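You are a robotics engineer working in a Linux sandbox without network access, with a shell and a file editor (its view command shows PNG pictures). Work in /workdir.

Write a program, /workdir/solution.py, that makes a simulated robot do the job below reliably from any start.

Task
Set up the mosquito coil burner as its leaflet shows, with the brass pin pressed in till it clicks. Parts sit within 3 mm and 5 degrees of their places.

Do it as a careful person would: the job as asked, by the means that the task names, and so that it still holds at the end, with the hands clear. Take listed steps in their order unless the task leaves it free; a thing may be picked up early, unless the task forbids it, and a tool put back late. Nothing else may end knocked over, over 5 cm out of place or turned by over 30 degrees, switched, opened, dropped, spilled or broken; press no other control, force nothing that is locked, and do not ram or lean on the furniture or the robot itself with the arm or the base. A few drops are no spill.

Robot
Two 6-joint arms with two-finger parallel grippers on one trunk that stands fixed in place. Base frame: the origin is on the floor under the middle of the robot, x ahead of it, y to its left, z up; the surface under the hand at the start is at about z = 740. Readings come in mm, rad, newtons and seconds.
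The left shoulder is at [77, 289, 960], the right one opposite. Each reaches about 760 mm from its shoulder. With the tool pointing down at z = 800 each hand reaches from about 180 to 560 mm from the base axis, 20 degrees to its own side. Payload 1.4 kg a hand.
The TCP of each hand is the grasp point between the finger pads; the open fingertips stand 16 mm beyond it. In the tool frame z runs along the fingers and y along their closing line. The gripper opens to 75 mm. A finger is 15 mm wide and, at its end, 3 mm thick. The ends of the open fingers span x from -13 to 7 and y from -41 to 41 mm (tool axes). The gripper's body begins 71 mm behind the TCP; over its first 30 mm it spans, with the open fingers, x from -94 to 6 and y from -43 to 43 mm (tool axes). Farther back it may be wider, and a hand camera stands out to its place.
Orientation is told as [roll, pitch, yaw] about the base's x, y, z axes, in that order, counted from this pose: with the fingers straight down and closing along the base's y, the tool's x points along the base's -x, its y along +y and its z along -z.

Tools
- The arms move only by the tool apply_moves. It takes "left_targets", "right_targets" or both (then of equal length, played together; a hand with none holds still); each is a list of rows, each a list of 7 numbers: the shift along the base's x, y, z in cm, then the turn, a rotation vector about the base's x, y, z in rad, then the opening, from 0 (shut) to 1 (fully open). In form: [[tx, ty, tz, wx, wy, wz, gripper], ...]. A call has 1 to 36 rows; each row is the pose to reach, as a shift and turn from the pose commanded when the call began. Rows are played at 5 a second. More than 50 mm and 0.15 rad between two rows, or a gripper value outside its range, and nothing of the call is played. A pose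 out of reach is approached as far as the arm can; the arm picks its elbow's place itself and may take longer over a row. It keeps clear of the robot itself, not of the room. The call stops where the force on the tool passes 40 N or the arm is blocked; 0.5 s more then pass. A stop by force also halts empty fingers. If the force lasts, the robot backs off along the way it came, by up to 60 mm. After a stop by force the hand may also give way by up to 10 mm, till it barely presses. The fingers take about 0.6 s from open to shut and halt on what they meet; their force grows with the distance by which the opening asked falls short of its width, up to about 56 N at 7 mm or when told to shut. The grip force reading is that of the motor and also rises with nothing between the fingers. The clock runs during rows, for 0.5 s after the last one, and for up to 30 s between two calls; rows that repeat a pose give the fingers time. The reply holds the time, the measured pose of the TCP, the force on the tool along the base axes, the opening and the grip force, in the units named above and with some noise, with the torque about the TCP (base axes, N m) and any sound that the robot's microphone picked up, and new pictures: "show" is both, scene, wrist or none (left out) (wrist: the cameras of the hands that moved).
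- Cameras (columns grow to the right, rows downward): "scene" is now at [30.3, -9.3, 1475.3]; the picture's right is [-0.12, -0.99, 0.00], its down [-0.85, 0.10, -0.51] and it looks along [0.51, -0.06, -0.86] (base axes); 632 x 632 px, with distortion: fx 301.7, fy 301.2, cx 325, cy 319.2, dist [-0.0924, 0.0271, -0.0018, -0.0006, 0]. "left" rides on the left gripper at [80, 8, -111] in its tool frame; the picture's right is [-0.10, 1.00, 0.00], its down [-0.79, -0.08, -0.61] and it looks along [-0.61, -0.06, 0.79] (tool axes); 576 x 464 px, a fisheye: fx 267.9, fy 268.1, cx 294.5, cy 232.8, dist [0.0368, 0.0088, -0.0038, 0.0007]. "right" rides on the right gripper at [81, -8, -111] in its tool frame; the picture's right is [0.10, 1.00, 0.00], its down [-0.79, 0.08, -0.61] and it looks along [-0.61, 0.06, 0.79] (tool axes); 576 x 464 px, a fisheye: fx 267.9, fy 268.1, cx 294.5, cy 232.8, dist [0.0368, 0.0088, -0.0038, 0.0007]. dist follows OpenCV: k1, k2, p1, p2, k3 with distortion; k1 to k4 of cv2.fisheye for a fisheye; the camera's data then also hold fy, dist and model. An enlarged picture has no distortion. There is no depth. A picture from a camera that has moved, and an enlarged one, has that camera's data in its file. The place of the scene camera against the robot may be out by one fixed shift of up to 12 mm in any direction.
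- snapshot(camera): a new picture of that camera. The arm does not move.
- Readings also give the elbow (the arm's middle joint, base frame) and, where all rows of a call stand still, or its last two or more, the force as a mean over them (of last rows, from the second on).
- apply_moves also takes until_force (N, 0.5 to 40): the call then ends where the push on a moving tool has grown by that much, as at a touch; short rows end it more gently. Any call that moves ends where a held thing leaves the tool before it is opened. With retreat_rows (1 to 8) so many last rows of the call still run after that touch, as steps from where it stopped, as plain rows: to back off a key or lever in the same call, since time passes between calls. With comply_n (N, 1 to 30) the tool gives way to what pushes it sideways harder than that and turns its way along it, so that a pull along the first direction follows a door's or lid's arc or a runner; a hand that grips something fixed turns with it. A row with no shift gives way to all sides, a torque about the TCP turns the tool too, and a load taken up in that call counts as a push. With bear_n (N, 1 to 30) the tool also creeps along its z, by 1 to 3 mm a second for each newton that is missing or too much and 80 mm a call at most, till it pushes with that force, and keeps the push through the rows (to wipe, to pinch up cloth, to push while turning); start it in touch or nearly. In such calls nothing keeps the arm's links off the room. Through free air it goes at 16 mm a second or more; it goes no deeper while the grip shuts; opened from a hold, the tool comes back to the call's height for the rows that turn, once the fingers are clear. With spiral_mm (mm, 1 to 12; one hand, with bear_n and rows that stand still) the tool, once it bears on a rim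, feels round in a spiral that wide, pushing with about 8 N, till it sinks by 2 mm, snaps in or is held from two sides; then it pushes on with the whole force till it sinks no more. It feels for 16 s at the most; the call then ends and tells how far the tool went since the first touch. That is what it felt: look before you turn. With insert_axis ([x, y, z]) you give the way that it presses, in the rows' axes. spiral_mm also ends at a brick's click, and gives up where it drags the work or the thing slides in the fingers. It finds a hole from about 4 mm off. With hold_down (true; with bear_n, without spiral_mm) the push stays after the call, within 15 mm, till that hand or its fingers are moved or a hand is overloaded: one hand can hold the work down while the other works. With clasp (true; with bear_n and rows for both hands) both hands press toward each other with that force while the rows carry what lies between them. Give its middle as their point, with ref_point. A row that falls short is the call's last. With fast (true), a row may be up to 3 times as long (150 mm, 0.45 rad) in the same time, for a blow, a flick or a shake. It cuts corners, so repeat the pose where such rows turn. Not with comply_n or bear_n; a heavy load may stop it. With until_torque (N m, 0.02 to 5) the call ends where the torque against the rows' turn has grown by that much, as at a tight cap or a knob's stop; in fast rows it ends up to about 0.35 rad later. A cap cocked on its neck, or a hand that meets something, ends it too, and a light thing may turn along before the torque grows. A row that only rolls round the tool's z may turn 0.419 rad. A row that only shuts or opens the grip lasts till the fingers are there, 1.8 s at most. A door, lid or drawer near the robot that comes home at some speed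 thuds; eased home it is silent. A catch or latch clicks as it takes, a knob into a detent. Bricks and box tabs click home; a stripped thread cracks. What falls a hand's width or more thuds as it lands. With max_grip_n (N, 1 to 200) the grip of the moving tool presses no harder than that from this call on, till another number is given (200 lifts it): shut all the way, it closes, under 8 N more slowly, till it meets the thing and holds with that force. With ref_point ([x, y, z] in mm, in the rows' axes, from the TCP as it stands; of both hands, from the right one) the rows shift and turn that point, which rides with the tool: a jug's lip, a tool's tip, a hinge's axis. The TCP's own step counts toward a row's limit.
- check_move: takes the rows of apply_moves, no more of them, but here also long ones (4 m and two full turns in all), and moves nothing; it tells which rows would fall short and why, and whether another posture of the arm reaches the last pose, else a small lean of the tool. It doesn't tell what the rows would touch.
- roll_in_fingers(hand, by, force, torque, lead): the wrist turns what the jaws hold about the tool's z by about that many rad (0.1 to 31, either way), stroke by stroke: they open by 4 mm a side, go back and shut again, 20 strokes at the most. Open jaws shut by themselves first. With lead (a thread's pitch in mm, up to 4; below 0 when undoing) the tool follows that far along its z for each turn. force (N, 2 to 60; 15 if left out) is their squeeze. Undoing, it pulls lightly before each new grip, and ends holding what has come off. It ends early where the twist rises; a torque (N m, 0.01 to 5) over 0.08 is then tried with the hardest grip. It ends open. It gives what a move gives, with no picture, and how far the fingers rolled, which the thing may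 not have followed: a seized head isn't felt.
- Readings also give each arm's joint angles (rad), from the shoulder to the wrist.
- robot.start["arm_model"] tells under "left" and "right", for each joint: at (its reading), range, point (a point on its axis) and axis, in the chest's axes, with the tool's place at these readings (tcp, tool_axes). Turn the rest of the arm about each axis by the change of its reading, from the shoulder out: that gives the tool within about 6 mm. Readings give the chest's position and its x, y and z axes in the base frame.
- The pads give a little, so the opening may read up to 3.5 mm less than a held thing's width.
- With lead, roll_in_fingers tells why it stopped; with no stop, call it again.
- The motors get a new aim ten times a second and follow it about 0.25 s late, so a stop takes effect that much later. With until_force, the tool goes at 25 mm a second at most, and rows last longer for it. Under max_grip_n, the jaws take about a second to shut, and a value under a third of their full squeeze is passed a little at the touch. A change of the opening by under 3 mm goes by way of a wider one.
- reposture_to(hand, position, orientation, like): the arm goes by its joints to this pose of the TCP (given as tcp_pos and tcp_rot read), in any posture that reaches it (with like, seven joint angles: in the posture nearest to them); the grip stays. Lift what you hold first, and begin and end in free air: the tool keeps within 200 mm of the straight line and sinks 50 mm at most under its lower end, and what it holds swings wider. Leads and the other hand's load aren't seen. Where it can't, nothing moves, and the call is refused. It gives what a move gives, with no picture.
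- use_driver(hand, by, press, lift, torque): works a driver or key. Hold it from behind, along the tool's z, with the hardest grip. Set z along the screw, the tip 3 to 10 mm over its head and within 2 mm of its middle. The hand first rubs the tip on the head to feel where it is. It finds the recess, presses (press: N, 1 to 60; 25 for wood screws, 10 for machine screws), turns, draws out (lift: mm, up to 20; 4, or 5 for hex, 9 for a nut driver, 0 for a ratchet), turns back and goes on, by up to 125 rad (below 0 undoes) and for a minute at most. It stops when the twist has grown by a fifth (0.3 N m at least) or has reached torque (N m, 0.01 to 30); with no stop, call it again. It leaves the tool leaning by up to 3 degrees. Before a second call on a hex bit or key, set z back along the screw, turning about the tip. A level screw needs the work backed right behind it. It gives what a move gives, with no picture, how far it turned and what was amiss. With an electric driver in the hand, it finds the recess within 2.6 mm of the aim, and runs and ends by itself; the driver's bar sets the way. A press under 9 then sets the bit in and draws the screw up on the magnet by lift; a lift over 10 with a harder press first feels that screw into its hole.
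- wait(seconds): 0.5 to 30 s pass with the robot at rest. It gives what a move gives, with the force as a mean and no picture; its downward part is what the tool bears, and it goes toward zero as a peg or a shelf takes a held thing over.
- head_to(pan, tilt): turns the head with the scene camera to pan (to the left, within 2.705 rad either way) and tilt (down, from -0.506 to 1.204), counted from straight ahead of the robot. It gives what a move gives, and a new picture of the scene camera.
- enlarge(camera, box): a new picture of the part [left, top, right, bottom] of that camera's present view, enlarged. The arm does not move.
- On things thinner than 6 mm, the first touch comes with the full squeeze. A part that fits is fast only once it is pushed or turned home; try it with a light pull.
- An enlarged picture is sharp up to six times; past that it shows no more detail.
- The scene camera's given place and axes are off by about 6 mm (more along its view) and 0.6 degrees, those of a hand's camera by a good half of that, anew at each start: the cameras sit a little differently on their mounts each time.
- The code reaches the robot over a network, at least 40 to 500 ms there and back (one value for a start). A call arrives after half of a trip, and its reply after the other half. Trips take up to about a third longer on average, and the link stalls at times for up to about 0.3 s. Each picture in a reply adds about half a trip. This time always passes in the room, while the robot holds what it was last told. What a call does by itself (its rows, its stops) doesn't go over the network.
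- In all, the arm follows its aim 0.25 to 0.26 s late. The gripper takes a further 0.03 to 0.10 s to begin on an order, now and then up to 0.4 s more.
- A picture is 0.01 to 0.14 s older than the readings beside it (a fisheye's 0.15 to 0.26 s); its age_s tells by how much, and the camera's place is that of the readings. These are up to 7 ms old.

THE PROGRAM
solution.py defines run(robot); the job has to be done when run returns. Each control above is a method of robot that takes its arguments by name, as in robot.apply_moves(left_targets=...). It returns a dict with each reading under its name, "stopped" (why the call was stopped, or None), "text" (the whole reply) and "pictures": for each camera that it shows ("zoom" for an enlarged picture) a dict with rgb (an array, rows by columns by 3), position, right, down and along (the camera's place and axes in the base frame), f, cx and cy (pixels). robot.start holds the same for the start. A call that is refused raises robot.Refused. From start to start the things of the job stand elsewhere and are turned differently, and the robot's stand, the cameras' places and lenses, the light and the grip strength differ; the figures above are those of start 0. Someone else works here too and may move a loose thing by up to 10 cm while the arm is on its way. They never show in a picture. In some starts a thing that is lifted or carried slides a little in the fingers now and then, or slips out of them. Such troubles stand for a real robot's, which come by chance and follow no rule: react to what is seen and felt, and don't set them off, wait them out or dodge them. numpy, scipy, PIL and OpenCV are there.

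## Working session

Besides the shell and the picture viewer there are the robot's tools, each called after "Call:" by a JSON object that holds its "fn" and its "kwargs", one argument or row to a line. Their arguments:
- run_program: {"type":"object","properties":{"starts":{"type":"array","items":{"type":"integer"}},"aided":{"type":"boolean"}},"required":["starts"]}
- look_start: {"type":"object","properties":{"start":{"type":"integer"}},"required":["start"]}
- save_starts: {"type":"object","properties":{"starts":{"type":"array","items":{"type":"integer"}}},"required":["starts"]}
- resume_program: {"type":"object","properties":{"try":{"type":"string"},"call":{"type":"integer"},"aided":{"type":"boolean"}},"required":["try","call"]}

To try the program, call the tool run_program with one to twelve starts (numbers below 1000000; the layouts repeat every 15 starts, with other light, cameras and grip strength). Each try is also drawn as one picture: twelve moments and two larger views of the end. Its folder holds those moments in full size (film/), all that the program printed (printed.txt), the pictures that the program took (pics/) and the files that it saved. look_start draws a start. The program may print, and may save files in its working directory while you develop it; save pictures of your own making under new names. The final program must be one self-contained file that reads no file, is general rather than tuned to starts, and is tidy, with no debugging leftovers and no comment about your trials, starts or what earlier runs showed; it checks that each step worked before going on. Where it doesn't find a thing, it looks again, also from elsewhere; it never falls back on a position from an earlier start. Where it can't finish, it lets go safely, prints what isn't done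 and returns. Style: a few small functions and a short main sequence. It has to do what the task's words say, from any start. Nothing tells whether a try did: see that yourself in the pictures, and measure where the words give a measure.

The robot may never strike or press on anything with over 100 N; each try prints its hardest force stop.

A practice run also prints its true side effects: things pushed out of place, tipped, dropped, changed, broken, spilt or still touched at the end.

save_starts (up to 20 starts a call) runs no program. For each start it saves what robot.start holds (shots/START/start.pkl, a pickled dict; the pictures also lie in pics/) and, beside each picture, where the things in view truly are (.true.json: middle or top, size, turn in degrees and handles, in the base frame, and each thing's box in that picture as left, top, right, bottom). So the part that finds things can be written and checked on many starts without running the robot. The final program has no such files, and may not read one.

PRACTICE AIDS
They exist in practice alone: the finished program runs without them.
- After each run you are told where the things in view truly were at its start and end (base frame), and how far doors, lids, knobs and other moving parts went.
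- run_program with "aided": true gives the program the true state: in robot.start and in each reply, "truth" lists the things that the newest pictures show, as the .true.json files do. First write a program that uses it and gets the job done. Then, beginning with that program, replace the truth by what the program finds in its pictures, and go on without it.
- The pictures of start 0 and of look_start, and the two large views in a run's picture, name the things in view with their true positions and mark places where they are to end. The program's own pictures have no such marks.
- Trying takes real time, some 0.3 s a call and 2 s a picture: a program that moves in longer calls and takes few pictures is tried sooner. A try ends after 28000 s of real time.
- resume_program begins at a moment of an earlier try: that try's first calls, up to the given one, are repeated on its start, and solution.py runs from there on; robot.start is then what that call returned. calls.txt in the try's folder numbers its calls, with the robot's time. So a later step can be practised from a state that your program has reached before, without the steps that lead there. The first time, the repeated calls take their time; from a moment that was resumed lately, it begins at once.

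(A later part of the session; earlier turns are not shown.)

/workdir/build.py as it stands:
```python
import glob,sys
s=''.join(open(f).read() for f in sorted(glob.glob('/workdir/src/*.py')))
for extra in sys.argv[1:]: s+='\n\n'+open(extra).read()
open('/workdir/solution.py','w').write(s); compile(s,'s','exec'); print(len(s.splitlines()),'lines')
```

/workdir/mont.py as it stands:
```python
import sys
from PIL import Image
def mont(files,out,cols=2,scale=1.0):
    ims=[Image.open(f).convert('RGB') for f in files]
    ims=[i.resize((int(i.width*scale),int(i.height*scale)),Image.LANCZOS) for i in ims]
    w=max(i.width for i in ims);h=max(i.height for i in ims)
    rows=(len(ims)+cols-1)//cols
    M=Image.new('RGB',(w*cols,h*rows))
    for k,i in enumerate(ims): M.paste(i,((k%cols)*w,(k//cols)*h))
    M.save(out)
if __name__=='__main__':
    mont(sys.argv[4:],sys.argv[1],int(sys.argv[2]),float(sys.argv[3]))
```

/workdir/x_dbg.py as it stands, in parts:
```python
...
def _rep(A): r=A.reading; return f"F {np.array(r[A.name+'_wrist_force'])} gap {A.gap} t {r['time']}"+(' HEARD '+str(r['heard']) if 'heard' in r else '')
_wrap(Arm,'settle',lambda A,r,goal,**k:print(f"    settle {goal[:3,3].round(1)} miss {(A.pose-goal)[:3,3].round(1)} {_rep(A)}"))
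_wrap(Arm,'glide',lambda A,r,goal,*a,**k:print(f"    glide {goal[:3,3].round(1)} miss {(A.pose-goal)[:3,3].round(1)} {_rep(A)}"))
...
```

```bash
cd /workdir; sed -i "s/_wrap(Arm,'settle',lambda A,r,goal,\*\*k:/_wrap(Arm,'settle',lambda A,r,goal,*a,**k:/" x_dbg.py; python3 build.py x_dbg.py; for s in 26 28; do head -60 runs/030_start$s/log.txt | cut -c1-170; echo; done
```

```text
1015 lines
clear []
      #1 fingers 0.98 at [305.1 126.  959.9] lean 178.7 moved [-1.8 -2.6 -2.6] 0.1s
    glide [200. 480. 960.] miss [ 1.2 -0.6 -1.2] F [0.9 0.3 0.1] gap 75.0 t 4.2
      #2 fingers 0.96 at [ 282.8 -172.8 1020.4] lean 179.1 moved [-1.6  1.2  1.3] 0.1s
    glide [ 200. -480.  960.] miss [ 0.5 -1.5  0.7] F [-0.1 -0.3  0.6] gap 75.0 t 8.0
FIT ash pan after call 4
survey []
      #3 dish 0.89 at [411.1 -25.8 748.3] lean 0.5 moved [-2.9 10.2  2.8] 0.3s
      #4 ash pan 0.88 at [392.6 210.  738.2] lean 0.4 moved [ 4.6  8.  -5.5] 0.3s
      #5 pin 0.91 at [ 610.6 -190.6  731.4] lean 0.9 moved [ 2.6 -0.6 -0.7] 0.1s
      #6 pin 0.71 at [ 609.9 -190.7  754.4] lean 47.6 moved [18.7 -0.7 14. ] 0.2s
      #7 pin 0.62 at [ 634.3 -204.1  736.3] lean 85.5 moved [ 47.8 -14.1 -17.4] 0.2s
      #8 pin 0.77 at [ 581.9 -182.1  781.2] lean 130.4 moved [-7.9  7.9 16.1] 0.2s
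      #9 coil 0.94 at [ 424.7 -189.7  774.9] lean 0.5 moved [-13.3   4.3  23.7] 0.5s
      #10 cover 0.88 at [589.9 103.1 732.3] lean 1.0 moved [-2.1  5.1 18.6] 0.2s
  plan left fits True at [392. 210. 740.] lean 0 tilt 15 q [0.27 0.51 2.12 0.25 1.57 0.  ]
    glide [389.2 210.2 828.2] miss [-1.2 -1.1  0.7] F [-0.9 -0.4  0.7] gap 57.9 t 17.2
      #11 ash pan 0.80 at [398.2 200.3 742.6] lean 2.7 moved [ 6.5 -9.2  2.6] 2.5s
  plan left fits True at [389. 206. 740.] lean 0 tilt 15 q [0.28 0.49 2.15 0.2  1.56 0.  ]
    glide [386.5 207.1 808.2] miss [1.  0.4 0.9] F [-0.6  0.3  0.3] gap 57.9 t 21.6
      #12 ash pan 0.10 at [397.6 178.8 748.7] lean 9.6 moved [  8.6 -27.6   8.7] 0.8s
      #13 ash pan 0.11 at [384.9 201.6 760.7] lean 3.2 moved [-4.  -4.8 20.7] 0.6s
the ash pan is not where it was
clear []
    glide [387.5 207.6 833.1] miss [-1.9  1.8 -5.6] F [ 0.7 -0.1 -0.4] gap 57.9 t 24.3
    glide [200. 480. 960.] miss [-2.   1.4 -2.6] F [1.  0.1 0.1] gap 57.9 t 28.2
FIT ash pan after call 18
survey []
      #14 dish 0.89 at [411.1 -25.9 740. ] lean 0.5 moved [-2.9 10.1  2.8] 0.3s
      #15 ash pan 0.89 at [339.  175.  738.3] lean 0.6 moved [ 3.   7.  -5.4] 0.2s
      #16 pin 0.92 at [ 610.4 -190.6  731.8] lean 0.9 moved [ 2.4 -0.6 -0.4] 0.1s
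      #17 pin 0.71 at [ 610.6 -191.   753.4] lean 47.5 moved [19.5 -1.  13.1] 0.2s
      #18 pin 0.62 at [ 625.  -182.1  752.5] lean 87.1 moved [38.5  7.9 -1.2] 0.2s
      #19 pin 0.76 at [ 582.2 -182.2  780.9] lean 130.4 moved [-7.6  7.8 15.8] 0.2s
      #20 coil 0.94 at [ 424.7 -189.8  775. ] lean 0.5 moved [-13.3   4.2  23.7] 0.4s
      #21 cover 0.87 at [590.9 103.2 731.4] lean 0.9 moved [-1.1  7.2 17.6] 0.1s
  plan left fits True at [338. 175. 740.] lean 0 tilt 15 q [0.42 0.39 2.32 0.13 1.56 0.  ]
    glide [335.8 175.7 828.2] miss [-1.5  1.1 -1.7] F [-0.3  0.3 -0.4] gap 57.9 t 37.0
      #22 ash pan 0.80 at [334.7 170.6 740.6] lean 0.3 moved [-3.5 -4.   0.6] 2.3s
  plan left fits True at [335. 172. 740.] lean 0 tilt 25 q [ 0.43  0.3   2.52 -0.16  1.55  0.  ]
    glide [331.1 173.6 807.6] miss [-0.1  1.2 -0.9] F [ 1.  -0.7  0. ] gap 57.9 t 41.5
      #23 ash pan 0.77 at [334.7 170.3 740.7] lean 0.5 moved [-0.2 -1.5  0.7] 0.6s
pick ['left', 'ash pan']
    settle [331.6 173.9 792.6] miss [-0.1  0.2 -0.4] F [ 0.2 -0.3 -0.1] gap 57.9 t 46.2
      #24 ash pan 0.75 at [335.3 172.6 739.6] lean 0.1 moved [-0.1  0.5 -0.4] 0.2s
    settle [331.8 174.4 774.6] miss [-1.2  1.3 -1.2] F [-0.3 -0.1 -0.1] gap 57.9 t 50.7
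      #25 ash pan 0.75 at [335.5 172.6 740. ] lean 0.1 moved [-0.2 -0.  -0. ] 0.2s
    settle [331.3 174.7 762.6] miss [-1.8  0.4 -0.9] F [-0.4  1.  -0.7] gap 57.9 t 55.2
      #26 ash pan 0.76 at [334.9 172.8 740.1] lean 0.1 moved [-0.2 -0.1  0.1] 0.1s
    settle [331.3 174.3 762.6] miss [0.3 0.3 0.3] F [-0.3 -0.1 -0.7] gap 57.9 t 59.1
      #27 ash pan 0.77 at [335.4 173.  740.1] lean 0.1 moved [0.3 0.5 0.1] 0.1s
    grip (0, 25) force 21.0 F [-0.2 -0.3  0. ] gap 30.7 t 62.4
lift ['left']
    settle [330.6 174.8 780.5] miss [-3.4  1.6 -1.4] F [ 0.2 -1.  -0.2] gap 30.7 t 67.8
      #28 ash pan 0.72 at [331.6 174.3 756.4] lean 0.6 moved [ 0.  -0.5 -0.2] 0.1s
insert ['left', 'ash pan']
hover ['left', 'ash pan']
    glide [327.2 176.4 815. ] miss [ 0.8 -0.7  0.1] F [-0.1  0.3 -1.9] gap 30.7 t 69.4
    glide [407.3 -22.3 825.6] miss [ 2.5  1.6 -0.4] F [-1.3 -0.5 -1.2] gap 30.7 t 72.8
      #29 ash pan 0.72 at [413.5 -24.3 802.7] lean 0.2 moved [-0.  0.  0.] 0.1s

clear []
      #1 fingers 0.94 at [311.7 120.9 958.7] lean 179.7 moved [ 0.8  0.1 -4.2] 0.1s
    glide [200. 480. 960.] miss [-2.2  0.9 -0.8] F [0.2 1.2 0.8] gap 75.0 t 4.5
      #2 fingers 0.97 at [ 260.4 -468.3  959.7] lean 179.6 moved [ 3.5  1.3 -0.9] 0.1s
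    glide [ 200. -480.  960.] miss [-0.8  1.   0.6] F [ 0.4 -0.1 -0.5] gap 75.0 t 7.2
FIT ash pan after call 4
survey []
      #3 dish 0.87 at [415.  15. 756.] lean 0.3 moved [-3.   7.  10.5] 0.3s
      #4 ash pan 0.86 at [501.1 223.3 739.1] lean 0.4 moved [1.1 5.3 3.1] 0.3s
      #5 pin 0.90 at [ 601.1 -264.3  728.6] lean 0.8 moved [-0.9 -0.3  4.1] 0.1s
      #6 pin 0.63 at [ 599.6 -263.7  752.4] lean 48.5 moved [14.5  0.3 19.7] 0.2s
      #7 pin 0.68 at [ 585.8 -257.4  746.9] lean 93.9 moved [5.3 6.6 0.9] 0.2s
      #8 pin 0.72 at [ 568.3 -250.5  784. ] lean 130.3 moved [-15.5  13.5  26.6] 0.2s
      #9 coil 0.93 at [ 472.3 -181.4  773.9] lean 0.3 moved [-21.7   4.6  30.4] 0.4s
      #10 cover 0.84 at [717.2  64.4 734.1] lean 0.6 moved [-8.8 -1.6 28.1] 0.2s
  plan left fits True at [500. 223. 740.] lean 0 tilt 10 q [0.17 0.89 1.42 0.66 1.57 0.  ]
    glide [498.7 223.3 828.3] miss [1.3 0.8 2.9] F [-0.9  0.5 -0.3] gap 58.0 t 17.6
      #11 ash pan 0.75 at [513.6 220.3 743.6] lean 4.4 moved [13.2 -2.8  3.6] 2.5s
  plan left fits True at [496. 224. 740.] lean 0 tilt 10 q [0.17 0.84 1.5  0.56 1.57 0.  ]
    glide [494.1 224.6 808.3] miss [-2.8  1.5 -8.1] F [1.6 0.1 0. ] gap 58.0 t 21.9
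      #12 ash pan 0.37 at [541.7 239.3 754.4] lean 3.3 moved [45.9 15.1 14.4] 0.5s
      #13 ash pan 0.38 at [542.4 239.2 754.1] lean 3.5 moved [46.6 14.9 14.1] 0.5s
the ash pan is not where it was
clear []
    glide [491.3 226.1 824.3] miss [-3.2  1.2 -6.6] F [-0.2  0.6 -0.3] gap 58.0 t 24.6
    glide [200. 480. 960.] miss [-0.5  1.3 -0. ] F [ 0.8  0.5 -1. ] gap 58.0 t 29.3
FIT ash pan after call 18
survey []
      #14 dish 0.87 at [415.1  15.  740.1] lean 0.3 moved [ 1.1  3.  10.6] 0.3s
      #15 ash pan 0.86 at [557.7 236.1 739.4] lean 0.4 moved [-2.3  6.1  3.5] 0.3s
      #16 pin 0.90 at [ 601.1 -264.4  728.6] lean 0.9 moved [-0.9 -0.4  4.1] 0.1s
      #17 pin 0.68 at [ 596.9 -263.2  755.3] lean 48.3 moved [11.8  0.8 22.7] 0.2s
      #18 pin 0.70 at [ 586.3 -257.6  746.6] lean 94.4 moved [5.8 6.4 0.7] 0.2s
      #19 pin 0.71 at [ 568.4 -250.6  783.7] lean 130.0 moved [-15.3  13.4  26.3] 0.2s
      #20 coil 0.93 at [ 472.4 -181.5  773.8] lean 0.3 moved [-21.6   4.5  30.3] 0.4s
      #21 cover 0.84 at [717.8  64.4 733.5] lean 0.7 moved [-8.2 -1.6 27.5] 0.2s
  plan left fits True at [557. 236. 740.] lean 0 tilt 20 q [0.13 0.9  1.4  0.41 1.57 0.  ]
    glide [553.8 236.4 827.9] miss [-1.7  0.7  0. ] F [-0.9 -0.2  0.4] gap 58.0 t 39.8
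      #22 ash pan 0.74 at [554.3 237.9 742.1] lean 0.6 moved [-2.9  1.9  2.1] 2.5s
  plan left fits True at [553. 236. 740.] lean 0 tilt 25 q [ 0.13  0.82  1.58  0.23  1.58 -0.  ]
    glide [548.9 236.4 807.6] miss [ -2.7  -0.2 -10.1] F [ 2.1 -0.7 -0.7] gap 58.0 t 44.4
      #23 ash pan 0.73 at [553.5 234.8 741.3] lean 0.3 moved [ 0.5 -1.   1.3] 0.6s
pick ['left', 'ash pan']
    settle [548.8 234.7 792.6] miss [-2.4  0.5 -1.3] F [-0.1 -0.3 -0.5] gap 58.0 t 49.2
      #24 ash pan 0.72 at [552.8 234.  739.3] lean 0.1 moved [-0.1 -0.1 -0.7] 0.2s
    settle [548.6 234.8 774.6] miss [0.8 0.7 1.2] F [-0.3  0.1  0. ] gap 58.0 t 53.9
      #25 ash pan 0.73 at [552.8 236.1 739.7] lean 0.0 moved [ 0.   1.8 -0.3] 0.2s
    settle [548.7 236.6 762.6] miss [ 1.6 -1.   1.4] F [-1.6  0.1 -0.1] gap 58.0 t 58.8
      #26 ash pan 0.75 at [553.  235.8 739.5] lean 0.0 moved [ 0.1 -0.2 -0.5] 0.2s
    settle [548.8 236.4 762.6] miss [-0.6  0.2 -0.9] F [-2.2 -0.1 -0.1] gap 58.0 t 62.8
      #27 ash pan 0.73 at [553.  235.8 740.3] lean 0.0 moved [-0.1 -0.1  0.3] 0.2s
    grip (0, 25) force 26.2 F [-0.8 -0.7  0. ] gap 30.6 t 66.2
lift ['left']
    settle [548.9 236.1 780.9] miss [-4.8  1.1 -6.8] F [ 0.9 -0.4 -0.8] gap 30.5 t 71.7
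      #28 ash pan 0.70 at [547.8 236.8 751.3] lean 0.5 moved [ 0.2 -0.2  0.2] 0.1s
insert ['left', 'ash pan']
hover ['left', 'ash pan']
    glide [544.1 237.2 810.1] miss [-3.5 -0.3 -6.4] F [ 1.5 -0.8 -0.8] gap 30.5 t 73.5
    glide [411.9  17.4 825.7] miss [ 0.6  1.4 -2.2] F [ 0.3 -0.1 -1.9] gap 30.5 t 77.3
      #29 ash pan 0.71 at [415.4  16.5 800.9] lean 0.5 moved [-0.1  0.   0.1] 0.1s
```

Call:
{"fn": "run_program", "kwargs": {
  "starts": [25,27,29,37,39,43]
}}

```text
start 25: the program ran to its end; ended at 456 s after 176 calls; force stops 0; side effects: none; picture: runs/031_start25/film.png
truly, at the start (base frame, mm): burner dish middle [418.0, -11.0, 756.0], turned -140.0 degrees; ash pan middle [535.0, 232.0, 750.0], turned 132.0 degrees; mosquito coil middle [574.0, -287.0, 778.0], turned -111.0 degrees; burner cover middle [615.0, -68.0, 780.0], turned -157.0 degrees; coil pin middle [394.0, -183.0, 761.0], turned -1.0 degrees; coil rest middle [542.0, -275.0, 761.0], turned -111.0 degrees; new drag disc middle [470.0, -530.0, 744.0], turned -90.0 degrees
truly, at the end (base frame, mm): burner dish middle [418.0, -11.0, 756.0], turned -140.0 degrees; ash pan middle [419.0, -11.0, 762.0], turned 102.0 degrees; mosquito coil middle [419.0, -10.0, 795.0], turned -77.0 degrees; burner cover middle [418.0, -12.0, 802.0], turned -139.0 degrees; coil pin middle [418.0, -11.0, 783.0], turned 20.0 degrees; new drag disc middle [470.0, -530.0, 744.0], turned -90.0 degrees
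Done: the burner is set up.

start 27: the program ran to its end; ended at 424 s after 209 calls; force stops 0; side effects: none; picture: runs/031_start27/film.png
truly, at the start (base frame, mm): burner dish middle [487.0, 48.0, 756.0], turned 173.0 degrees; ash pan middle [638.0, 14.0, 750.0], turned 20.0 degrees; mosquito coil middle [426.0, -237.0, 778.0], turned -76.0 degrees; burner cover middle [519.0, 245.0, 780.0], turned 5.0 degrees; coil pin middle [422.0, -127.0, 761.0], turned -41.0 degrees; new drag disc middle [470.0, -530.0, 744.0], turned -90.0 degrees; coil rest middle [392.0, -246.0, 761.0], turned -76.0 degrees; reel spool middle [610.0, -505.0, 765.0], turned -90.0 degrees
truly, at the end (base frame, mm): burner dish middle [487.0, 48.0, 756.0], turned 173.0 degrees; ash pan middle [487.0, 48.0, 762.0], turned 18.0 degrees; mosquito coil middle [487.0, 48.0, 795.0], turned -46.0 degrees; burner cover middle [486.0, 49.0, 802.0], turned -18.0 degrees; coil pin middle [487.0, 48.0, 783.0], turned 6.0 degrees; new drag disc middle [470.0, -530.0, 744.0], turned -90.0 degrees; coil rest middle [392.0, -244.0, 761.0], turned -75.0 degrees
the pin is not where it was
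Done: the burner is set up.

start 29: the program ran to its end; ended at 552 s after 276 calls; force stops 0; side effects: none; picture: runs/031_start29/film.png
truly, at the start (base frame, mm): burner dish middle [501.0, 27.0, 756.0], turned 143.0 degrees; ash pan middle [509.0, 257.0, 750.0], turned -66.0 degrees; mosquito coil middle [489.0, -135.0, 778.0], turned -68.0 degrees; burner cover middle [702.0, 12.0, 780.0], turned 32.0 degrees; coil pin middle [334.0, -226.0, 761.0], turned 69.0 degrees; new drag disc middle [520.0, -480.0, 744.0], turned -90.0 degrees; coil rest middle [457.0, -148.0, 761.0], turned -68.0 degrees; reel spool middle [660.0, -455.0, 765.0], turned -90.0 degrees
truly, at the end (base frame, mm): burner dish middle [502.0, 27.0, 756.0], turned 143.0 degrees; ash pan middle [502.0, 27.0, 762.0], turned -95.0 degrees; mosquito coil middle [501.0, 26.0, 795.0], turned -74.0 degrees; burner cover middle [502.0, 28.0, 802.0], turned 22.0 degrees; coil pin middle [502.0, 27.0, 783.0], turned 101.0 degrees; new drag disc middle [520.0, -480.0, 744.0], turned -90.0 degrees
the ash pan is not where it was
the right arm was stopped: stopped in row 7 (right hand): the held thing left the tool; the commanded pose is now the measured one
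the cover is not on its seat
Done: the burner is set up.

start 37: the program ran to its end; ended at 521 s after 274 calls; force stops 0; side effects: none; picture: runs/031_start37/film.png
truly, at the start (base frame, mm): burner dish middle [447.0, 72.0, 756.0], turned 59.0 degrees; ash pan middle [652.0, 34.0, 750.0], turned -28.0 degrees; mosquito coil middle [489.0, -120.0, 778.0], turned -86.0 degrees; burner cover middle [521.0, 356.0, 780.0], turned 94.0 degrees; coil pin middle [530.0, 237.0, 761.0], turned -179.0 degrees; new drag disc middle [470.0, -380.0, 744.0], turned -90.0 degrees; reel spool middle [610.0, -355.0, 765.0], turned -90.0 degrees; coil rest middle [454.0, -122.0, 761.0], turned -86.0 degrees; scrap tray middle [490.0, -730.0, 751.0], turned -90.0 degrees; pressure plate middle [680.0, -455.0, 746.0], turned -90.0 degrees
truly, at the end (base frame, mm): burner dish middle [432.0, 134.0, 756.0], turned 58.0 degrees; ash pan middle [433.0, 134.0, 762.0], turned -44.0 degrees; mosquito coil middle [432.0, 133.0, 795.0], turned -57.0 degrees; burner cover middle [432.0, 134.0, 802.0], turned 63.0 degrees; new drag disc middle [470.0, -380.0, 744.0], turned -90.0 degrees; scrap tray middle [490.0, -730.0, 751.0], turned -90.0 degrees
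the left arm was stopped: stopped in row 4 (left hand): the held thing left the tool; the commanded pose is now the measured one
the left arm was stopped: stopped in row 13 (left hand): the held thing left the tool; the commanded pose is now the measured one
the left arm was stopped: stopped in row 5 (left hand): the held thing left the tool; the commanded pose is now the measured one
Done: the burner is set up.

start 39: the program ran to its end; ended at 195 s after 128 calls; force stops 0; side effects: none; picture: runs/031_start39/film.png
truly, at the start (base frame, mm): burner dish middle [486.0, 47.0, 756.0], turned -153.0 degrees; ash pan middle [351.0, 210.0, 750.0], turned 178.0 degrees; mosquito coil middle [510.0, -99.0, 778.0], turned -94.0 degrees; burner cover middle [587.0, 313.0, 780.0], turned -141.0 degrees; coil pin middle [610.0, 16.0, 761.0], turned 33.0 degrees; coil rest middle [475.0, -96.0, 761.0], turned -94.0 degrees; new drag disc middle [470.0, -380.0, 744.0], turned -90.0 degrees; reel spool middle [610.0, -355.0, 765.0], turned -90.0 degrees
truly, at the end (base frame, mm): burner dish middle [486.0, 47.0, 756.0], turned -153.0 degrees; ash pan middle [487.0, 47.0, 762.0], turned 161.0 degrees; mosquito coil middle [510.0, -99.0, 778.0], turned -94.0 degrees; burner cover middle [587.0, 313.0, 780.0], turned -141.0 degrees; coil pin middle [593.0, -63.0, 752.0], turned -38.0 degrees; new drag disc middle [470.0, -380.0, 744.0], turned -90.0 degrees; scrap tray middle [490.0, -730.0, 751.0], turned -90.0 degrees
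the pin is not where it was
no way to reach the pin
no way to reach the pin
no way to reach the pin
no way to reach the pin
no way to reach the pin
no way to reach the pin
no way to reach the pin
no way to reach the pin
no way to reach the pin
no way to reach the pin
no way to reach the pin
Not done, still to be fitted: pin, coil, cover.

start 43: the program ran to its end; ended at 747 s after 362 calls; force stops 0; side effects: none; picture: runs/031_start43/film.png
truly, at the start (base frame, mm): burner dish middle [419.0, 19.0, 756.0], turned 50.0 degrees; ash pan middle [506.0, 227.0, 750.0], turned -116.0 degrees; mosquito coil middle [475.0, -178.0, 778.0], turned -84.0 degrees; burner cover middle [716.0, 66.0, 780.0], turned -73.0 degrees; coil pin middle [596.0, -258.0, 761.0], turned -130.0 degrees; coil rest middle [440.0, -182.0, 761.0], turned -84.0 degrees; new drag disc middle [520.0, -480.0, 744.0], turned -90.0 degrees
truly, at the end (base frame, mm): burner dish middle [420.0, 19.0, 756.0], turned 50.0 degrees; ash pan middle [420.0, 18.0, 762.0], turned -145.0 degrees; mosquito coil middle [420.0, 19.0, 795.0], turned -73.0 degrees; burner cover middle [419.0, 19.0, 802.0], turned -92.0 degrees; coil pin middle [420.0, 19.0, 782.0], turned -93.0 degrees; new drag disc middle [520.0, -480.0, 744.0], turned -90.0 degrees; coil rest middle [439.0, -181.0, 761.0], turned -83.0 degrees
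the cover is not on its seat
the left hand has met something
the dish is not where it was
Done: the burner is set up.
```

```bash
cd /workdir; ./lg 39 | tail -60 | head -40; grep -n "pin" runs/031_start39/log.txt | tail -12 | cut -c1-170
```

```text
 settle [500.1 56.4 788.9] miss [0.3 0.1 0.2] F [0.4 -0.3 -0.6] gap 31.3 t 81.1
 OFF [0.48 0.58 15.4 ] lean 0.2 held [-0.88 -0.1 9.25] bend [-1.4 -5. 0.5] [-14. 4. -3.]
 settle [500. 55.4 772.9] miss [0.3 0.5 1. ] F [-0.5 -0.3 -0.5] gap 31.3 t 88.2
 OFF [0.09 0.45 0.29] lean 0.1 held [-0.82 -0.1 9.19] bend [-1.5 -5. 0.5] [-14. 4. -3.]
release ['left']
 grip (51.8,) force 0.1 F [0.4 -0.2 -0.3] gap 52.3 t 91.0
 settle [500.6 56.1 804.2] miss [1.4 -1.4 3.7] F [-0.4 0.1 -0.4] gap 52.3 t 96.7
check ['left', 'ash pan']
 CHECK [0.11 0.47 0.25] 0.3 0.71
clear []
FIT pin after call 51
survey []
 plan right fits True at [597. 8. 740.] lean 0 tilt 35 q [0.54 1.22 0.82 0.5 1.7 0.18]
the pin is not where it was
clear []
FIT pin after call 62
survey []
no way to reach the pin
clear []
FIT pin after call 68
survey []
no way to reach the pin
clear []
FIT pin after call 74
survey []
no way to reach the pin
clear []
FIT pin after call 80
survey []
no way to reach the pin
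clear []
FIT pin after call 86
survey []
no way to reach the pin
clear []
FIT pin after call 92
survey []
no way to reach the pin
clear []
FIT pin after call 98
191:      #105 pin 0.64 at [600.8 -79.5 709.8] lean 3.6 moved [ 16.8  -5.5 -16.5] 0.3s
192:      #106 pin 0.71 at [595.1 -61.1 729.5] lean 57.6 moved [27.9 12.9 -5. ] 0.6s
193:      #107 pin 0.77 at [590.4 -90.9 746.2] lean 82.0 moved [ 27.9 -16.9  -1.7] 0.3s
194:      #108 pin 0.85 at [579.3 -89.2 760.2] lean 121.0 moved [ 13.5 -15.2   0.9] 0.3s
197:no way to reach the pin
199:FIT pin after call 122
202:      #112 pin 0.65 at [600.7 -79.5 710.1] lean 3.7 moved [ 16.7  -5.5 -16.2] 0.2s
203:      #113 pin 0.71 at [594.8 -61.  730. ] lean 57.6 moved [27.6 13.  -4.5] 0.2s
204:      #114 pin 0.76 at [590.5 -90.9 746. ] lean 82.0 moved [ 28.  -16.9  -1.8] 0.2s
205:      #115 pin 0.85 at [580.2 -89.3 758.8] lean 121.0 moved [ 14.4 -15.3  -0.5] 0.3s
208:no way to reach the pin
210:Not done, still to be fitted: pin, coil, cover.
```

```bash
cd /workdir; grep -n "FIT cover" runs/031_start43/log.txt; awk '/FIT cover/{f=1} f' runs/031_start43/log.txt | sed 's/  */ /g; s/\[ /[/g' | cut -c1-160 | head -150
```

```text
230:FIT cover after call 164
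298:FIT cover after call 214
361:FIT cover after call 263
435:FIT cover after call 320
FIT cover after call 164
survey []
 #95 dish 0.85 at [418.1 19.8 740.6] lean 0.4 moved [-19.9 15.8 14.7] 0.3s
 #96 cover 0.80 at [719.3 69.5 734.5] lean 0.7 moved [-12.7 -4.5 32.7] 0.2s
 plan left fits True at [714. 69. 740.] lean 0 tilt 60 q [0.34 1.12 1.11 -0.23 1.56 0. ]
 glide [706. 71.7 880. ] miss [-0.2 -0.8 5.7] F [-0.5 0.5 -0.3] gap 48.2 t 347.4
 #97 cover 0.78 at [712. 64.8 745.9] lean 2.4 moved [-2.2 -4. 5.9] 1.0s
 plan left fits True at [715. 56. 740.] lean 0 tilt 60 q [0.36 1.13 1.04 -0.14 1.58 -0.03]
 glide [706.5 59.4 860. ] miss [2.3 -0.6 8.2] F [-2.3 0.7 0.7] gap 48.2 t 350.4
 #98 cover 0.61 at [714. 55.7 739.9] lean 0.3 moved [-0.6 -0.7 -0.1] 0.3s
 #99 cover 0.69 at [714. 55.7 739.8] lean 0.2 moved [-0.6 -0.7 -0.2] 0.3s
pick ['left', 'cover']
 settle [705.5 59.4 845. ] miss [0.1 -0.7 -0.9] F [-0.2 0.4 0. ] gap 48.2 t 355.8
 #100 cover 0.65 at [713.5 58. 741.1] lean 0.6 moved [-0.1 1.6 1.1] 0.1s
 #101 cover 0.70 at [713.5 57.9 740.9] lean 0.1 moved [-0.1 1.5 0.9] 0.3s
 settle [705.6 60.9 827. ] miss [2. -0.6 3.1] F [0.6 -0.3 0. ] gap 48.2 t 361.1
 #102 cover 0.69 at [713.2 57.7 739.5] lean 0.4 moved [-0.4 -0.1 -0.5] 0.1s
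 settle [705.8 59.8 815. ] miss [-0.9 0.8 -3.5] F [-1.2 0.8 0.8] gap 48.2 t 366.0
 #103 cover 0.72 at [713.5 56.7 739.8] lean 1.2 moved [-0.4 -0. -0.2] 0.1s
 settle [702.5 60.5 815. ] miss [-0.8 -0.8 0.3] F [-0.9 0.5 0.1] gap 48.2 t 370.1
 #104 cover 0.71 at [710.4 57.4 740.4] lean 0.6 moved [-0.2 -0.1 0.4] 0.1s
 grip (0, 30) force 26.0 F [-1.7 0.6 -0.4] gap 22.3 t 373.3
lift ['left']
 settle [704.1 59.5 835.9] miss [-5.7 4. -15.7] F [-1.5 0.3 -2. ] gap 22.3 t 379.0
 #105 cover 0.74 at [704.6 60.8 741.6] lean 1.5 moved [1. -1.3 -0.4] 0.1s
insert ['left', 'cover']
hover ['left', 'cover']
 glide [698.4 63.4 856.2] miss [-6. 2. -24.3] F [-2.4 0.8 -2. ] gap 22.3 t 380.9
 glide [411.2 25.3 906.9] miss [3.7 0.8 10.9] F [-0.2 -0.7 -2. ] gap 22.3 t 385.4
 #106 cover 0.75 at [421.7 19.9 839.9] lean 0.8 moved [-0.1 0. 0.4] 0.1s
 #107 dish 0.65 at [423.1 -5.6 731.5] lean 3.7 moved [5. -25.2 -8.5] 0.9s
 #108 dish 0.84 at [413.1 6.7 741.8] lean 1.2 moved [-5. -13. 1.8] 0.3s
 OFF [10.04 11.61 75.98] lean 0.5 held [2.78 -0.21 11.19] bend [0.1 5.1 -1.4] [22. -0. 7.]
 settle [403.1 16.1 896.5] miss [2.5 -1.3 11.5] F [-0.3 0. -2.2] gap 22.3 t 391.9
 #109 cover 0.76 at [413.6 8.4 830.2] lean 1.4 moved [-0. 0. 0.] 0.1s
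 #110 dish 0.84 at [409.6 9.7 740.5] lean 0.4 moved [0. -1.2 0.5] 0.1s
 OFF [4.04 -1.83 67.51] lean 1.3 held [2.78 -0.18 11.13] bend [0. 5.4 -1.1] [23. -0. 7.]
 settle [403.2 16.4 854. ] miss [1.1 -0.1 4. ] F [0.4 0.9 -1.7] gap 22.3 t 398.4
 #111 cover 0.74 at [411.2 10.7 779.8] lean 0.1 moved [0. 0. -0.3] 0.1s
 #112 dish 0.75 at [409.7 11. 738.9] lean 0.1 moved [0. -0.2 -1.1] 0.1s
 OFF [1.52 -0.23 18.75] lean 0.2 held [2.81 -0.17 11.63] bend [0. 5.3 -1.2] [22. -0. 7.]
 settle [403. 16. 854.2] miss [1.3 -0.1 2.9] F [0.2 -0.5 -2.1] gap 22.3 t 402.9
 #113 cover 0.74 at [411.3 10.3 779.1] lean 0.4 moved [-0.1 -0. 0.1] 0.1s
 #114 dish 0.76 at [409.6 10. 740. ] lean 0.1 moved [-0.1 -0.5 -0. ] 0.1s
 OFF [1.7 0.21 16.9 ] lean 0.3 held [2.78 -0.09 11.4 ] bend [0. 5.3 -1.1] [22. -0. 7.]
 settle [403. 15.5 854.1] miss [0.1 1.3 0.5] F [-0.2 0.7 -1.7] gap 22.3 t 407.4
 #115 cover 0.74 at [410. 11.7 776.5] lean 0.3 moved [0. 0.1 0. ] 0.1s
 #116 dish 0.77 at [410.2 11.1 739.7] lean 0.1 moved [0.5 0.9 -0.3] 0.2s
 OFF [-0.17 0.57 14.56] lean 0.2 held [2.79 -0.15 11.37] bend [0. 5.2 -1.2] [21. -0. 7.]
 settle [403.6 16.3 842.1] miss [1. -0.6 2.5] F [-0.1 1.2 -0.7] gap 22.3 t 414.9
 #117 cover 0.71 at [411.4 10.5 766.4] lean 1.7 moved [-0.3 0.6 -0.2] 0.1s
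 #118 dish 0.79 at [410.1 9.9 740.1] lean 0.3 moved [-0.1 -1. 0.1] 0.1s
 OFF [1.36 0.44 4.04] lean 1.9 held [2.12 -0.95 13.1 ] bend [0. 5.5 -1.1] [22. -0. 7.]
 settle [401.7 17.9 839.2] miss [1.5 -1.5 3.7] F [0. -0.6 -1.7] gap 22.3 t 419.9
 #119 cover 0.65 at [411.3 8.4 765.1] lean 1.4 moved [-0.3 0. 0.1] 0.1s
 #120 dish 0.80 at [409.5 10.2 740.4] lean 0.1 moved [0.1 -0.3 0.4] 0.1s
 OFF [1.79 -1.8 2.54] lean 1.4 held [2.4 -0.01 12.45] bend [0. 5.6 -1.1] [22. -0. 7.]
release ['left']
 grip (42.5,) force 0.1 F [0. -0.4 -0.5] gap 42.3 t 422.6
 settle [404.1 15.3 874.8] miss [6.8 -6.4 15.7] F [-0.3 -0.6 0.5] gap 42.3 t 428.7
check ['left', 'cover']
 #121 dish 0.73 at [409.2 11.3 740.7] lean 1.5 moved [-0.2 0.9 0.7] 0.1s
 #122 cover 0.60 at [406.7 14.7 760.5] lean 2.9 moved [0.8 -1. -1.7] 0.1s
 CHECK [3.45 -3.43 -1.81] 2.9 0.6
the cover is not on its seat
clear []
 glide [409.9 10.2 925.7] miss [1.4 -0.7 1.8] F [0.3 0.4 -0.3] gap 42.3 t 431.1
 glide [200. 480. 960.] miss [2. -2. 3.6] F [-0.5 0.2 -0.9] gap 42.3 t 437.1
FIT cover after call 214
survey []
 #123 dish 0.87 at [418.3 19.6 739.7] lean 0.5 moved [12.4 4. -0.3] 0.3s
 #124 cover 0.72 at [427. 20.4 746.8] lean 0.2 moved [-9. -1.6 44.7] 0.1s
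 #125 cover 0.72 at [427.4 20.4 746.3] lean 0.1 moved [16.3 10.9 -18.4] 0.2s
 plan left fits True at [427. 20. 746.] lean 0 tilt 15 q [0.65 0.7 1.44 0.61 1.57 -0.01]
 glide [425.4 21.9 915. ] miss [2.4 -1.1 6.6] F [0.1 0.6 -0.1] gap 48.3 t 447.8
 glide [425.4 21.9 891. ] miss [0.4 -0.1 7. ] F [0. 0.3 0.2] gap 48.3 t 449.1
 #126 cover 0.78 at [396.7 20.9 755.9] lean 3.2 moved [-30.7 0.5 9.6] 0.7s
 plan left fits True at [409. 11. 746.] lean 0 tilt 15 q [0.69 0.68 1.43 0.7 1.57 -0.01]
 glide [431.9 16.7 907. ] miss [-0.2 1.2 -1.2] F [0.4 0.4 0.5] gap 48.3 t 452.0
 glide [407. 12.4 907. ] miss [-0.2 0.5 -2.8] F [-0.1 0.6 -0.9] gap 48.3 t 453.3
 glide [407. 12.4 871. ] miss [0.7 -1. 4.2] F [1.1 -0.4 0.3] gap 48.3 t 454.8
 #127 cover 0.76 at [407.4 10.2 746.6] lean 0.3 moved [-1.6 -0.5 0.3] 0.3s
pick ['left', 'cover']
 settle [406.3 12.8 856. ] miss [1.2 -0.8 4.8] F [0.7 -0.6 1.5] gap 48.3 t 459.5
 #128 cover 0.70 at [409. 11.5 746.5] lean 0.2 moved [0.7 0.4 0.2] 0.1s
 settle [406.3 13.9 838. ] miss [-0.1 0.6 1.5] F [-0.7 1. -0.8] gap 48.3 t 464.6
 #129 cover 0.70 at [408. 11.8 747.2] lean 1.0 moved [-0.3 -0.5 0.9] 0.1s
 settle [403.5 16.6 826. ] miss [-0.3 0.5 0.6] F [0. 0.5 -1. ] gap 48.3 t 469.4
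 #130 cover 0.67 at [405.5 13.7 746. ] lean 0.2 moved [-0. -1.3 -0.3] 0.1s
 grip (0, 30) force 25.8 F [-0.8 -1. 0.1] gap 22.1 t 472.7
 #131 cover 0.65 at [405.4 15.2 745.8] lean 0.8 moved [0.3 0.6 -0.5] 0.0s
 #132 dish 0.74 at [417.6 2.5 728.5] lean 18.7 moved [-0.6 -17. -11.5] 1.0s
 OFF [-6.51 8.36 -3.69] lean 0.8 held [0.04 -0.23 13.16] bend [-0.6 5.2 -0.6] [19. 1. 5.]
lift ['left']
 settle [403.6 16.7 858.9] miss [-3.5 2.1 -6.5] F [-0.3 -0.2 -1.6] gap 22.1 t 480.1
 #133 cover 0.78 at [399.9 19.1 769.7] lean 2.9 moved [-0.7 0.6 0. ] 0.0s
insert ['left', 'cover']
hover ['left', 'cover']
 glide [400.1 18.8 912.5] miss [0.7 0.8 -3.7] F [0.8 0.2 -2.8] gap 22.1 t 482.1
 glide [409.2 9.4 912.5] miss [0.3 2. -2.8] F [-0.2 -1.5 -1.3] gap 22.1 t 483.4
 glide [409.2 9.4 910.9] miss [0.7 2.1 -1.4] F [0.4 -0.4 -2.2] gap 22.1 t 484.7
 #134 cover 0.78 at [412.1 9.7 826.8] lean 0.7 moved [0. -0. -0.] 0.0s
 #135 dish 0.65 at [412.8 16.4 705. ] lean 11.1 moved [-4.9 13.8 -35.8] 0.9s
 #136 dish 0.67 at [415.3 7.5 720.6] lean 5.8 moved [-2.4 5. -20.2] 0.3s
 OFF [-1.34 0.88 84.03] lean 0.7 held [-0.02 -0.21 13.23] bend [-0.6 5.2 -0.6] [12. 1. -13.]
 settle [410.7 11.5 901.2] miss [-1.2 0.9 -1.2] F [-0.8 0.4 -1.4] gap 22.1 t 491.6
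 #137 cover 0.78 at [411.9 10.1 817.2] lean 0.5 moved [-0. 0. -0.] 0.1s
 #138 dish 0.62 at [418.4 3.9 734.1] lean 10.2 moved [3.1 -3.6 -5.9] 0.1s
 #139 dish 0.65 at [418.4 7.8 738.2] lean 8.1 moved [3.2 0.3 -1.9] 0.3s
 OFF [-3.57 1.4 57.02] lean 0.5 held [-0.06 -0.23 13.28] bend [-0.6 5.2 -0.6] [11. 1. -15.]
 settle [412.7 11.4 858.7] miss [0.7 -0.1 11. ] F [-1. 0.2 3.9] gap 22.1 t 498.3
 #140 cover 0.77 at [417.4 8.3 787.1] lean 0.9 moved [0.3 0.2 0.1] 0.1s
 #141 dish 0.58 at [419.6 4.3 740.5] lean 12.3 moved [1.1 -3.5 0.3] 0.2s
 #142 dish 0.57 at [418.9 4.5 746.8] lean 14.2 moved [0.5 -3.3 6.6] 0.4s
 OFF [1.85 1.53 24.95] lean 0.9 held [-0.05 -0.18 13.17] bend [-0.6 5.2 -0.6] [11. 1. -15.]
the left hand has met something
clear []
set_down ['left']
 plan left fits True at [300. 220. 740.] lean 0 tilt 15 q [0.32 0.08 2.49 0.22 1.56 -0.01]
 glide [413.8 9.7 910.6] miss [0.8 -0.6 -12.7] F [0.9 -0.4 -2.5] gap 22.1 t 507.1
 glide [296.5 221.5 910.6] miss [-0.6 -2. -1.9] F [0.1 -0.8 -0.7] gap 22.1 t 510.8
 glide [296.5 221.5 862.6] miss [0.6 -0.6 -1.4] F [-0.4 -0.1 -0.5] gap 22.1 t 512.5
 settle [296.5 221.5 847.6] miss [-0.2 -0.5 -2.2] F [0.7 0.9 -1.1] gap 22.1 t 516.8
 settle [296.5 221.5 836.6] miss [0.6 -1. 1.5] F [-0.4 0.2 -1.3] gap 22.1 t 521.5
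 settle [296.5 221.5 830.6] miss [1.4 -1.4 6.2] F [-2.6 0.3 3.9] gap 22.1 t 525.8
 settle [297.9 220.1 835.8] miss [0.2 0.1 1.4] F [-0.7 -1. 0.6] gap 22.1 t 529.7
release ['left']
 grip (42.5,) force 0.2 F [-0.7 0.7 -0.1] gap 42.1 t 531.6
 settle [298.2 220.2 867.2] miss [1.9 -1.3 1.3] F [0.9 -0.2 0.1] gap 42.1 t 537.3
 glide [300.1 218.9 904.5] miss [1.2 0.2 0.1] F [-0.2 -0.1 -0.3] gap 42.1 t 538.8
 glide [200. 480. 960.] miss [1.3 -2.9 -0. ] F [0.5 0. -0.3] gap 42.1 t 542.1
FIT cover after call 263
survey []
 #143 dish 0.85 at [418.5 19.9 739.9] lean 0.4 moved [-23.5 13.9 14.3] 0.3s
 #144 cover 0.85 at [313.6 220.5 734.9] lean 0.3 moved [-8.4 -9.5 32.7] 0.2s
 plan left fits True at [312. 219. 740.] lean 0 tilt 15 q [0.31 0.12 2.44 0.23 1.56 -0.01]
 glide [309.2 219.8 884.7] miss [-0.3 0.1 1.9] F [0. 0.7 1. ] gap 48.2 t 549.4
 #145 cover 0.79 at [299. 220.1 753.7] lean 2.1 moved [-12.6 1.1 13.7] 0.8s
 plan left fits True at [307. 214. 740.] lean 0 tilt 15 q [0.34 0.08 2.41 0.33 1.57 -0.01]
 glide [304.9 215.3 864.7] miss [2.1 -0.4 3.6] F [0.2 0. -0.6] gap 48.2 t 552.5
 #146 cover 0.77 at [306.9 213.9 740.4] lean 0.2 moved [-0.5 -0.6 0.4] 0.3s
pick ['left', 'cover']
 settle [304. 215.3 849.7] miss [-0.3 0.8 0.8] F [-0.5 -0.2 -0.1] gap 48.2 t 557.3
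 #147 cover 0.71 at [306.5 215.4 740.5] lean 0.4 moved [0.1 0.9 0.5] 0.1s
 settle [302.6 216.8 831.7] miss [0.2 -0.2 -0.2] F [-0.1 -0.7 0. ] gap 48.2 t 562.0
 #148 cover 0.73 at [304.5 215.6 741.2] lean 0.5 moved [-0.6 -0.3 1.2] 0.1s
 settle [300.2 217.2 819.7] miss [-0.5 1.1 0.3] F [0.6 1. -0.1] gap 48.2 t 566.6
 #149 cover 0.74 at [302.8 216.6 739.6] lean 0.2 moved [0.1 0.3 -0.4] 0.1s
 grip (0, 30) force 25.8 F [-0.9 0.2 -0.9] gap 22.1 t 569.7
lift ['left']
```

```bash
cd /workdir; d=runs/031_start43; python3 mont.py tmp/m.jpg 3 1 $d/v119.jpg $d/v121.jpg $d/v122.jpg $d/v124.jpg $d/v132.jpg $d/v141.jpg; ./lg 29 | awk '/FIT cover/{f=1} f' | head -90
```

```text
FIT cover after call 166
survey []
 plan right fits True at [710. 8. 740.] lean 0 tilt 65 q [0.4 1.26 0.9 -0.19 1.36 -0.11]
 plan right fits True at [704. 25. 740.] lean 0 tilt 65 q [0.42 1.27 0.84 -0.11 1.38 -0.13]
pick ['right', 'cover']
 settle [694.4 20. 844.2] miss [-0.1 0.4 -3.1] F [1.5 0.9 -0.2] gap 48.6 t 356.2
 settle [696. 21.4 826.2] miss [0.1 0.5 2.4] F [-1.2 -0.1 -1.4] gap 48.6 t 360.8
 settle [695.3 20.4 814.2] miss [0.4 0.2 1.2] F [1.4 -0.3 -1.6] gap 48.6 t 365.6
 settle [691.6 17.4 814.2] miss [0.8 0.3 -3.2] F [1.1 0.6 0. ] gap 49.0 t 369.7
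 settle [693.4 17.3 814.2] miss [-1.6 -2. -1.4] F [-0.7 0.1 -0.1] gap 48.6 t 373.7
 grip (0, 30) force 28.4 F [0.4 0.1 -1.2] gap 22.4 t 376.9
lift ['right']
 settle [692.3 16.3 835. ] miss [-5. -2.3 -16.2] F [2.2 0.1 -0.6] gap 22.4 t 382.8
insert ['right', 'cover']
hover ['right', 'cover']
 !! call 192 apply_moves heard None stopped stopped in row 7 (right hand): the held thing left the tool; the commanded pose is now the measured one
the right arm was stopped: stopped in row 7 (right hand): the held thing left the tool; the commanded pose is now the measured one
clear []
 grip (16.0,) force 0.0 F [-0.5 -0.3 1.1] gap 16.1 t 388.3
FIT cover after call 195
survey []
 plan right fits True at [701. 7. 740.] lean 0 tilt 65 q [0.4 1.21 0.99 -0.23 1.37 -0.13]
 plan right fits True at [694. 26. 740.] lean 0 tilt 65 q [0.43 1.22 0.95 -0.17 1.38 -0.14]
pick ['right', 'cover']
 settle [685.4 17.6 844.2] miss [0.3 -0.6 1.3] F [-0.3 -0.9 -0.5] gap 49.0 t 418.9
 settle [686.3 19.8 826.2] miss [-1.9 -0.1 -3.7] F [-0.4 0.1 -0.7] gap 49.0 t 423.5
 settle [684.4 16.2 814.2] miss [-0.6 0.4 -1.1] F [-2. -0.7 0.2] gap 49.0 t 428.1
 grip (0, 30) force 27.6 F [-3.2 -1.1 -0.2] gap 22.4 t 431.4
lift ['right']
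 settle [684.3 16.5 832.9] miss [-5.2 -3.9 -16.5] F [1.7 0.3 0. ] gap 22.4 t 436.9
insert ['right', 'cover']
hover ['right', 'cover']
 OFF [5.81 -16.75 54.82] lean 1.8 held [1.22 0.23 10.56] bend [-0.7 0.9 0.2] [11. 2. 6.]
 settle [498.5 30.7 894.5] miss [-0.7 0. -1.1] F [0.7 1.1 -2.1] gap 22.4 t 448.2
 OFF [2.24 0.41 54.33] lean 2.7 held [1.24 0.25 10.62] bend [-1. 3.2 0.8] [12. 3. 3.]
 settle [489.5 27.4 852. ] miss [0.9 -0.6 2.1] F [0.5 0.4 -1.4] gap 22.4 t 454.2
 OFF [1.16 -2.27 16.14] lean 0.6 held [1.23 0.18 10.65] bend [-1. 2.6 0.8] [12. 3. 4.]
 settle [490.6 29.9 852. ] miss [-0.6 -0.5 -0.5] F [0.4 0. -2.3] gap 22.4 t 458.6
 OFF [-0.59 -0.84 13.15] lean 0.3 held [1.24 0.21 10.66] bend [-1. 2.8 0.9] [12. 3. 4.]
 settle [490.2 29.7 840. ] miss [-0.1 -0.1 1.4] F [0.2 0.5 -2.2] gap 22.4 t 465.8
 OFF [1.41 0.38 2.85] lean 4.4 held [3.51 -0.06 7.48] bend [-1. 2.8 0.9] [12. 3. 4.]
 settle [493. 33.2 838.1] miss [1. -0.3 2.2] F [1.2 -0.3 -2. ] gap 22.4 t 471.2
 OFF [-0.39 0.14 1.5 ] lean 5.0 held [0.9 0.15 11.65] bend [-1. 3. 0.9] [12. 3. 4.]
release ['right']
 grip (42.5,) force 0.1 F [-0.1 1.1 -0.1] gap 42.3 t 473.8
 settle [495.9 34.7 873.9] miss [7. 4.5 14.4] F [0.5 0.8 0.7] gap 42.3 t 479.8
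check ['right', 'cover']
 CHECK [3.29 3.26 -0.42] 2.0 0.55
the cover is not on its seat
clear []
FIT cover after call 241
survey []
 plan left fits True at [498. 24. 775.] lean 0 tilt 30 q [0.56 0.7 1.42 0.48 1.58 -0.01]
 plan left fits True at [514. 13. 775.] lean 0 tilt 35 q [0.57 0.75 1.42 0.42 1.6 -0.01]
pick ['left', 'cover']
 settle [500.7 26.7 883.1] miss [3.3 -1.1 4.8] F [-0.9 0.8 -0.1] gap 48.6 t 509.1
 settle [500.4 25.8 865.1] miss [-0.4 0. 0.6] F [0.5 0. -0.5] gap 48.6 t 514.4
 settle [502.3 25.2 853.1] miss [0.3 0.5 0.5] F [0.3 0. 0.9] gap 48.6 t 519.8
 settle [509.1 16.9 853.1] miss [0.1 -0.2 0.3] F [0.5 -0.1 0.3] gap 48.6 t 524.5
 settle [501.9 26.1 853.1] miss [-0.3 -0.4 -0.8] F [0.8 -0.2 -0.3] gap 48.6 t 529.3
 grip (0, 30) force 28.4 F [0.6 -0.3 -0.4] gap 22.0 t 533.1
 OFF [2.39 -0.36 -2.11] lean 2.7 held [-0.8 -0.43 10.05] bend [0.3 0.5 -0.1] [3. -1. -1.]
release ['left']
 grip (42.5,) force 0.0 F [0.1 1. -0.7] gap 42.3 t 537.0
 settle [500. 27.8 867.4] miss [1. 0.1 2.2] F [-0.7 -0.5 -0.3] gap 42.3 t 542.7
check ['left', 'cover']
 CHECK [2.29 -0.36 -1.57] 1.1 0.7
clear []
Done: the burner is set up.
```

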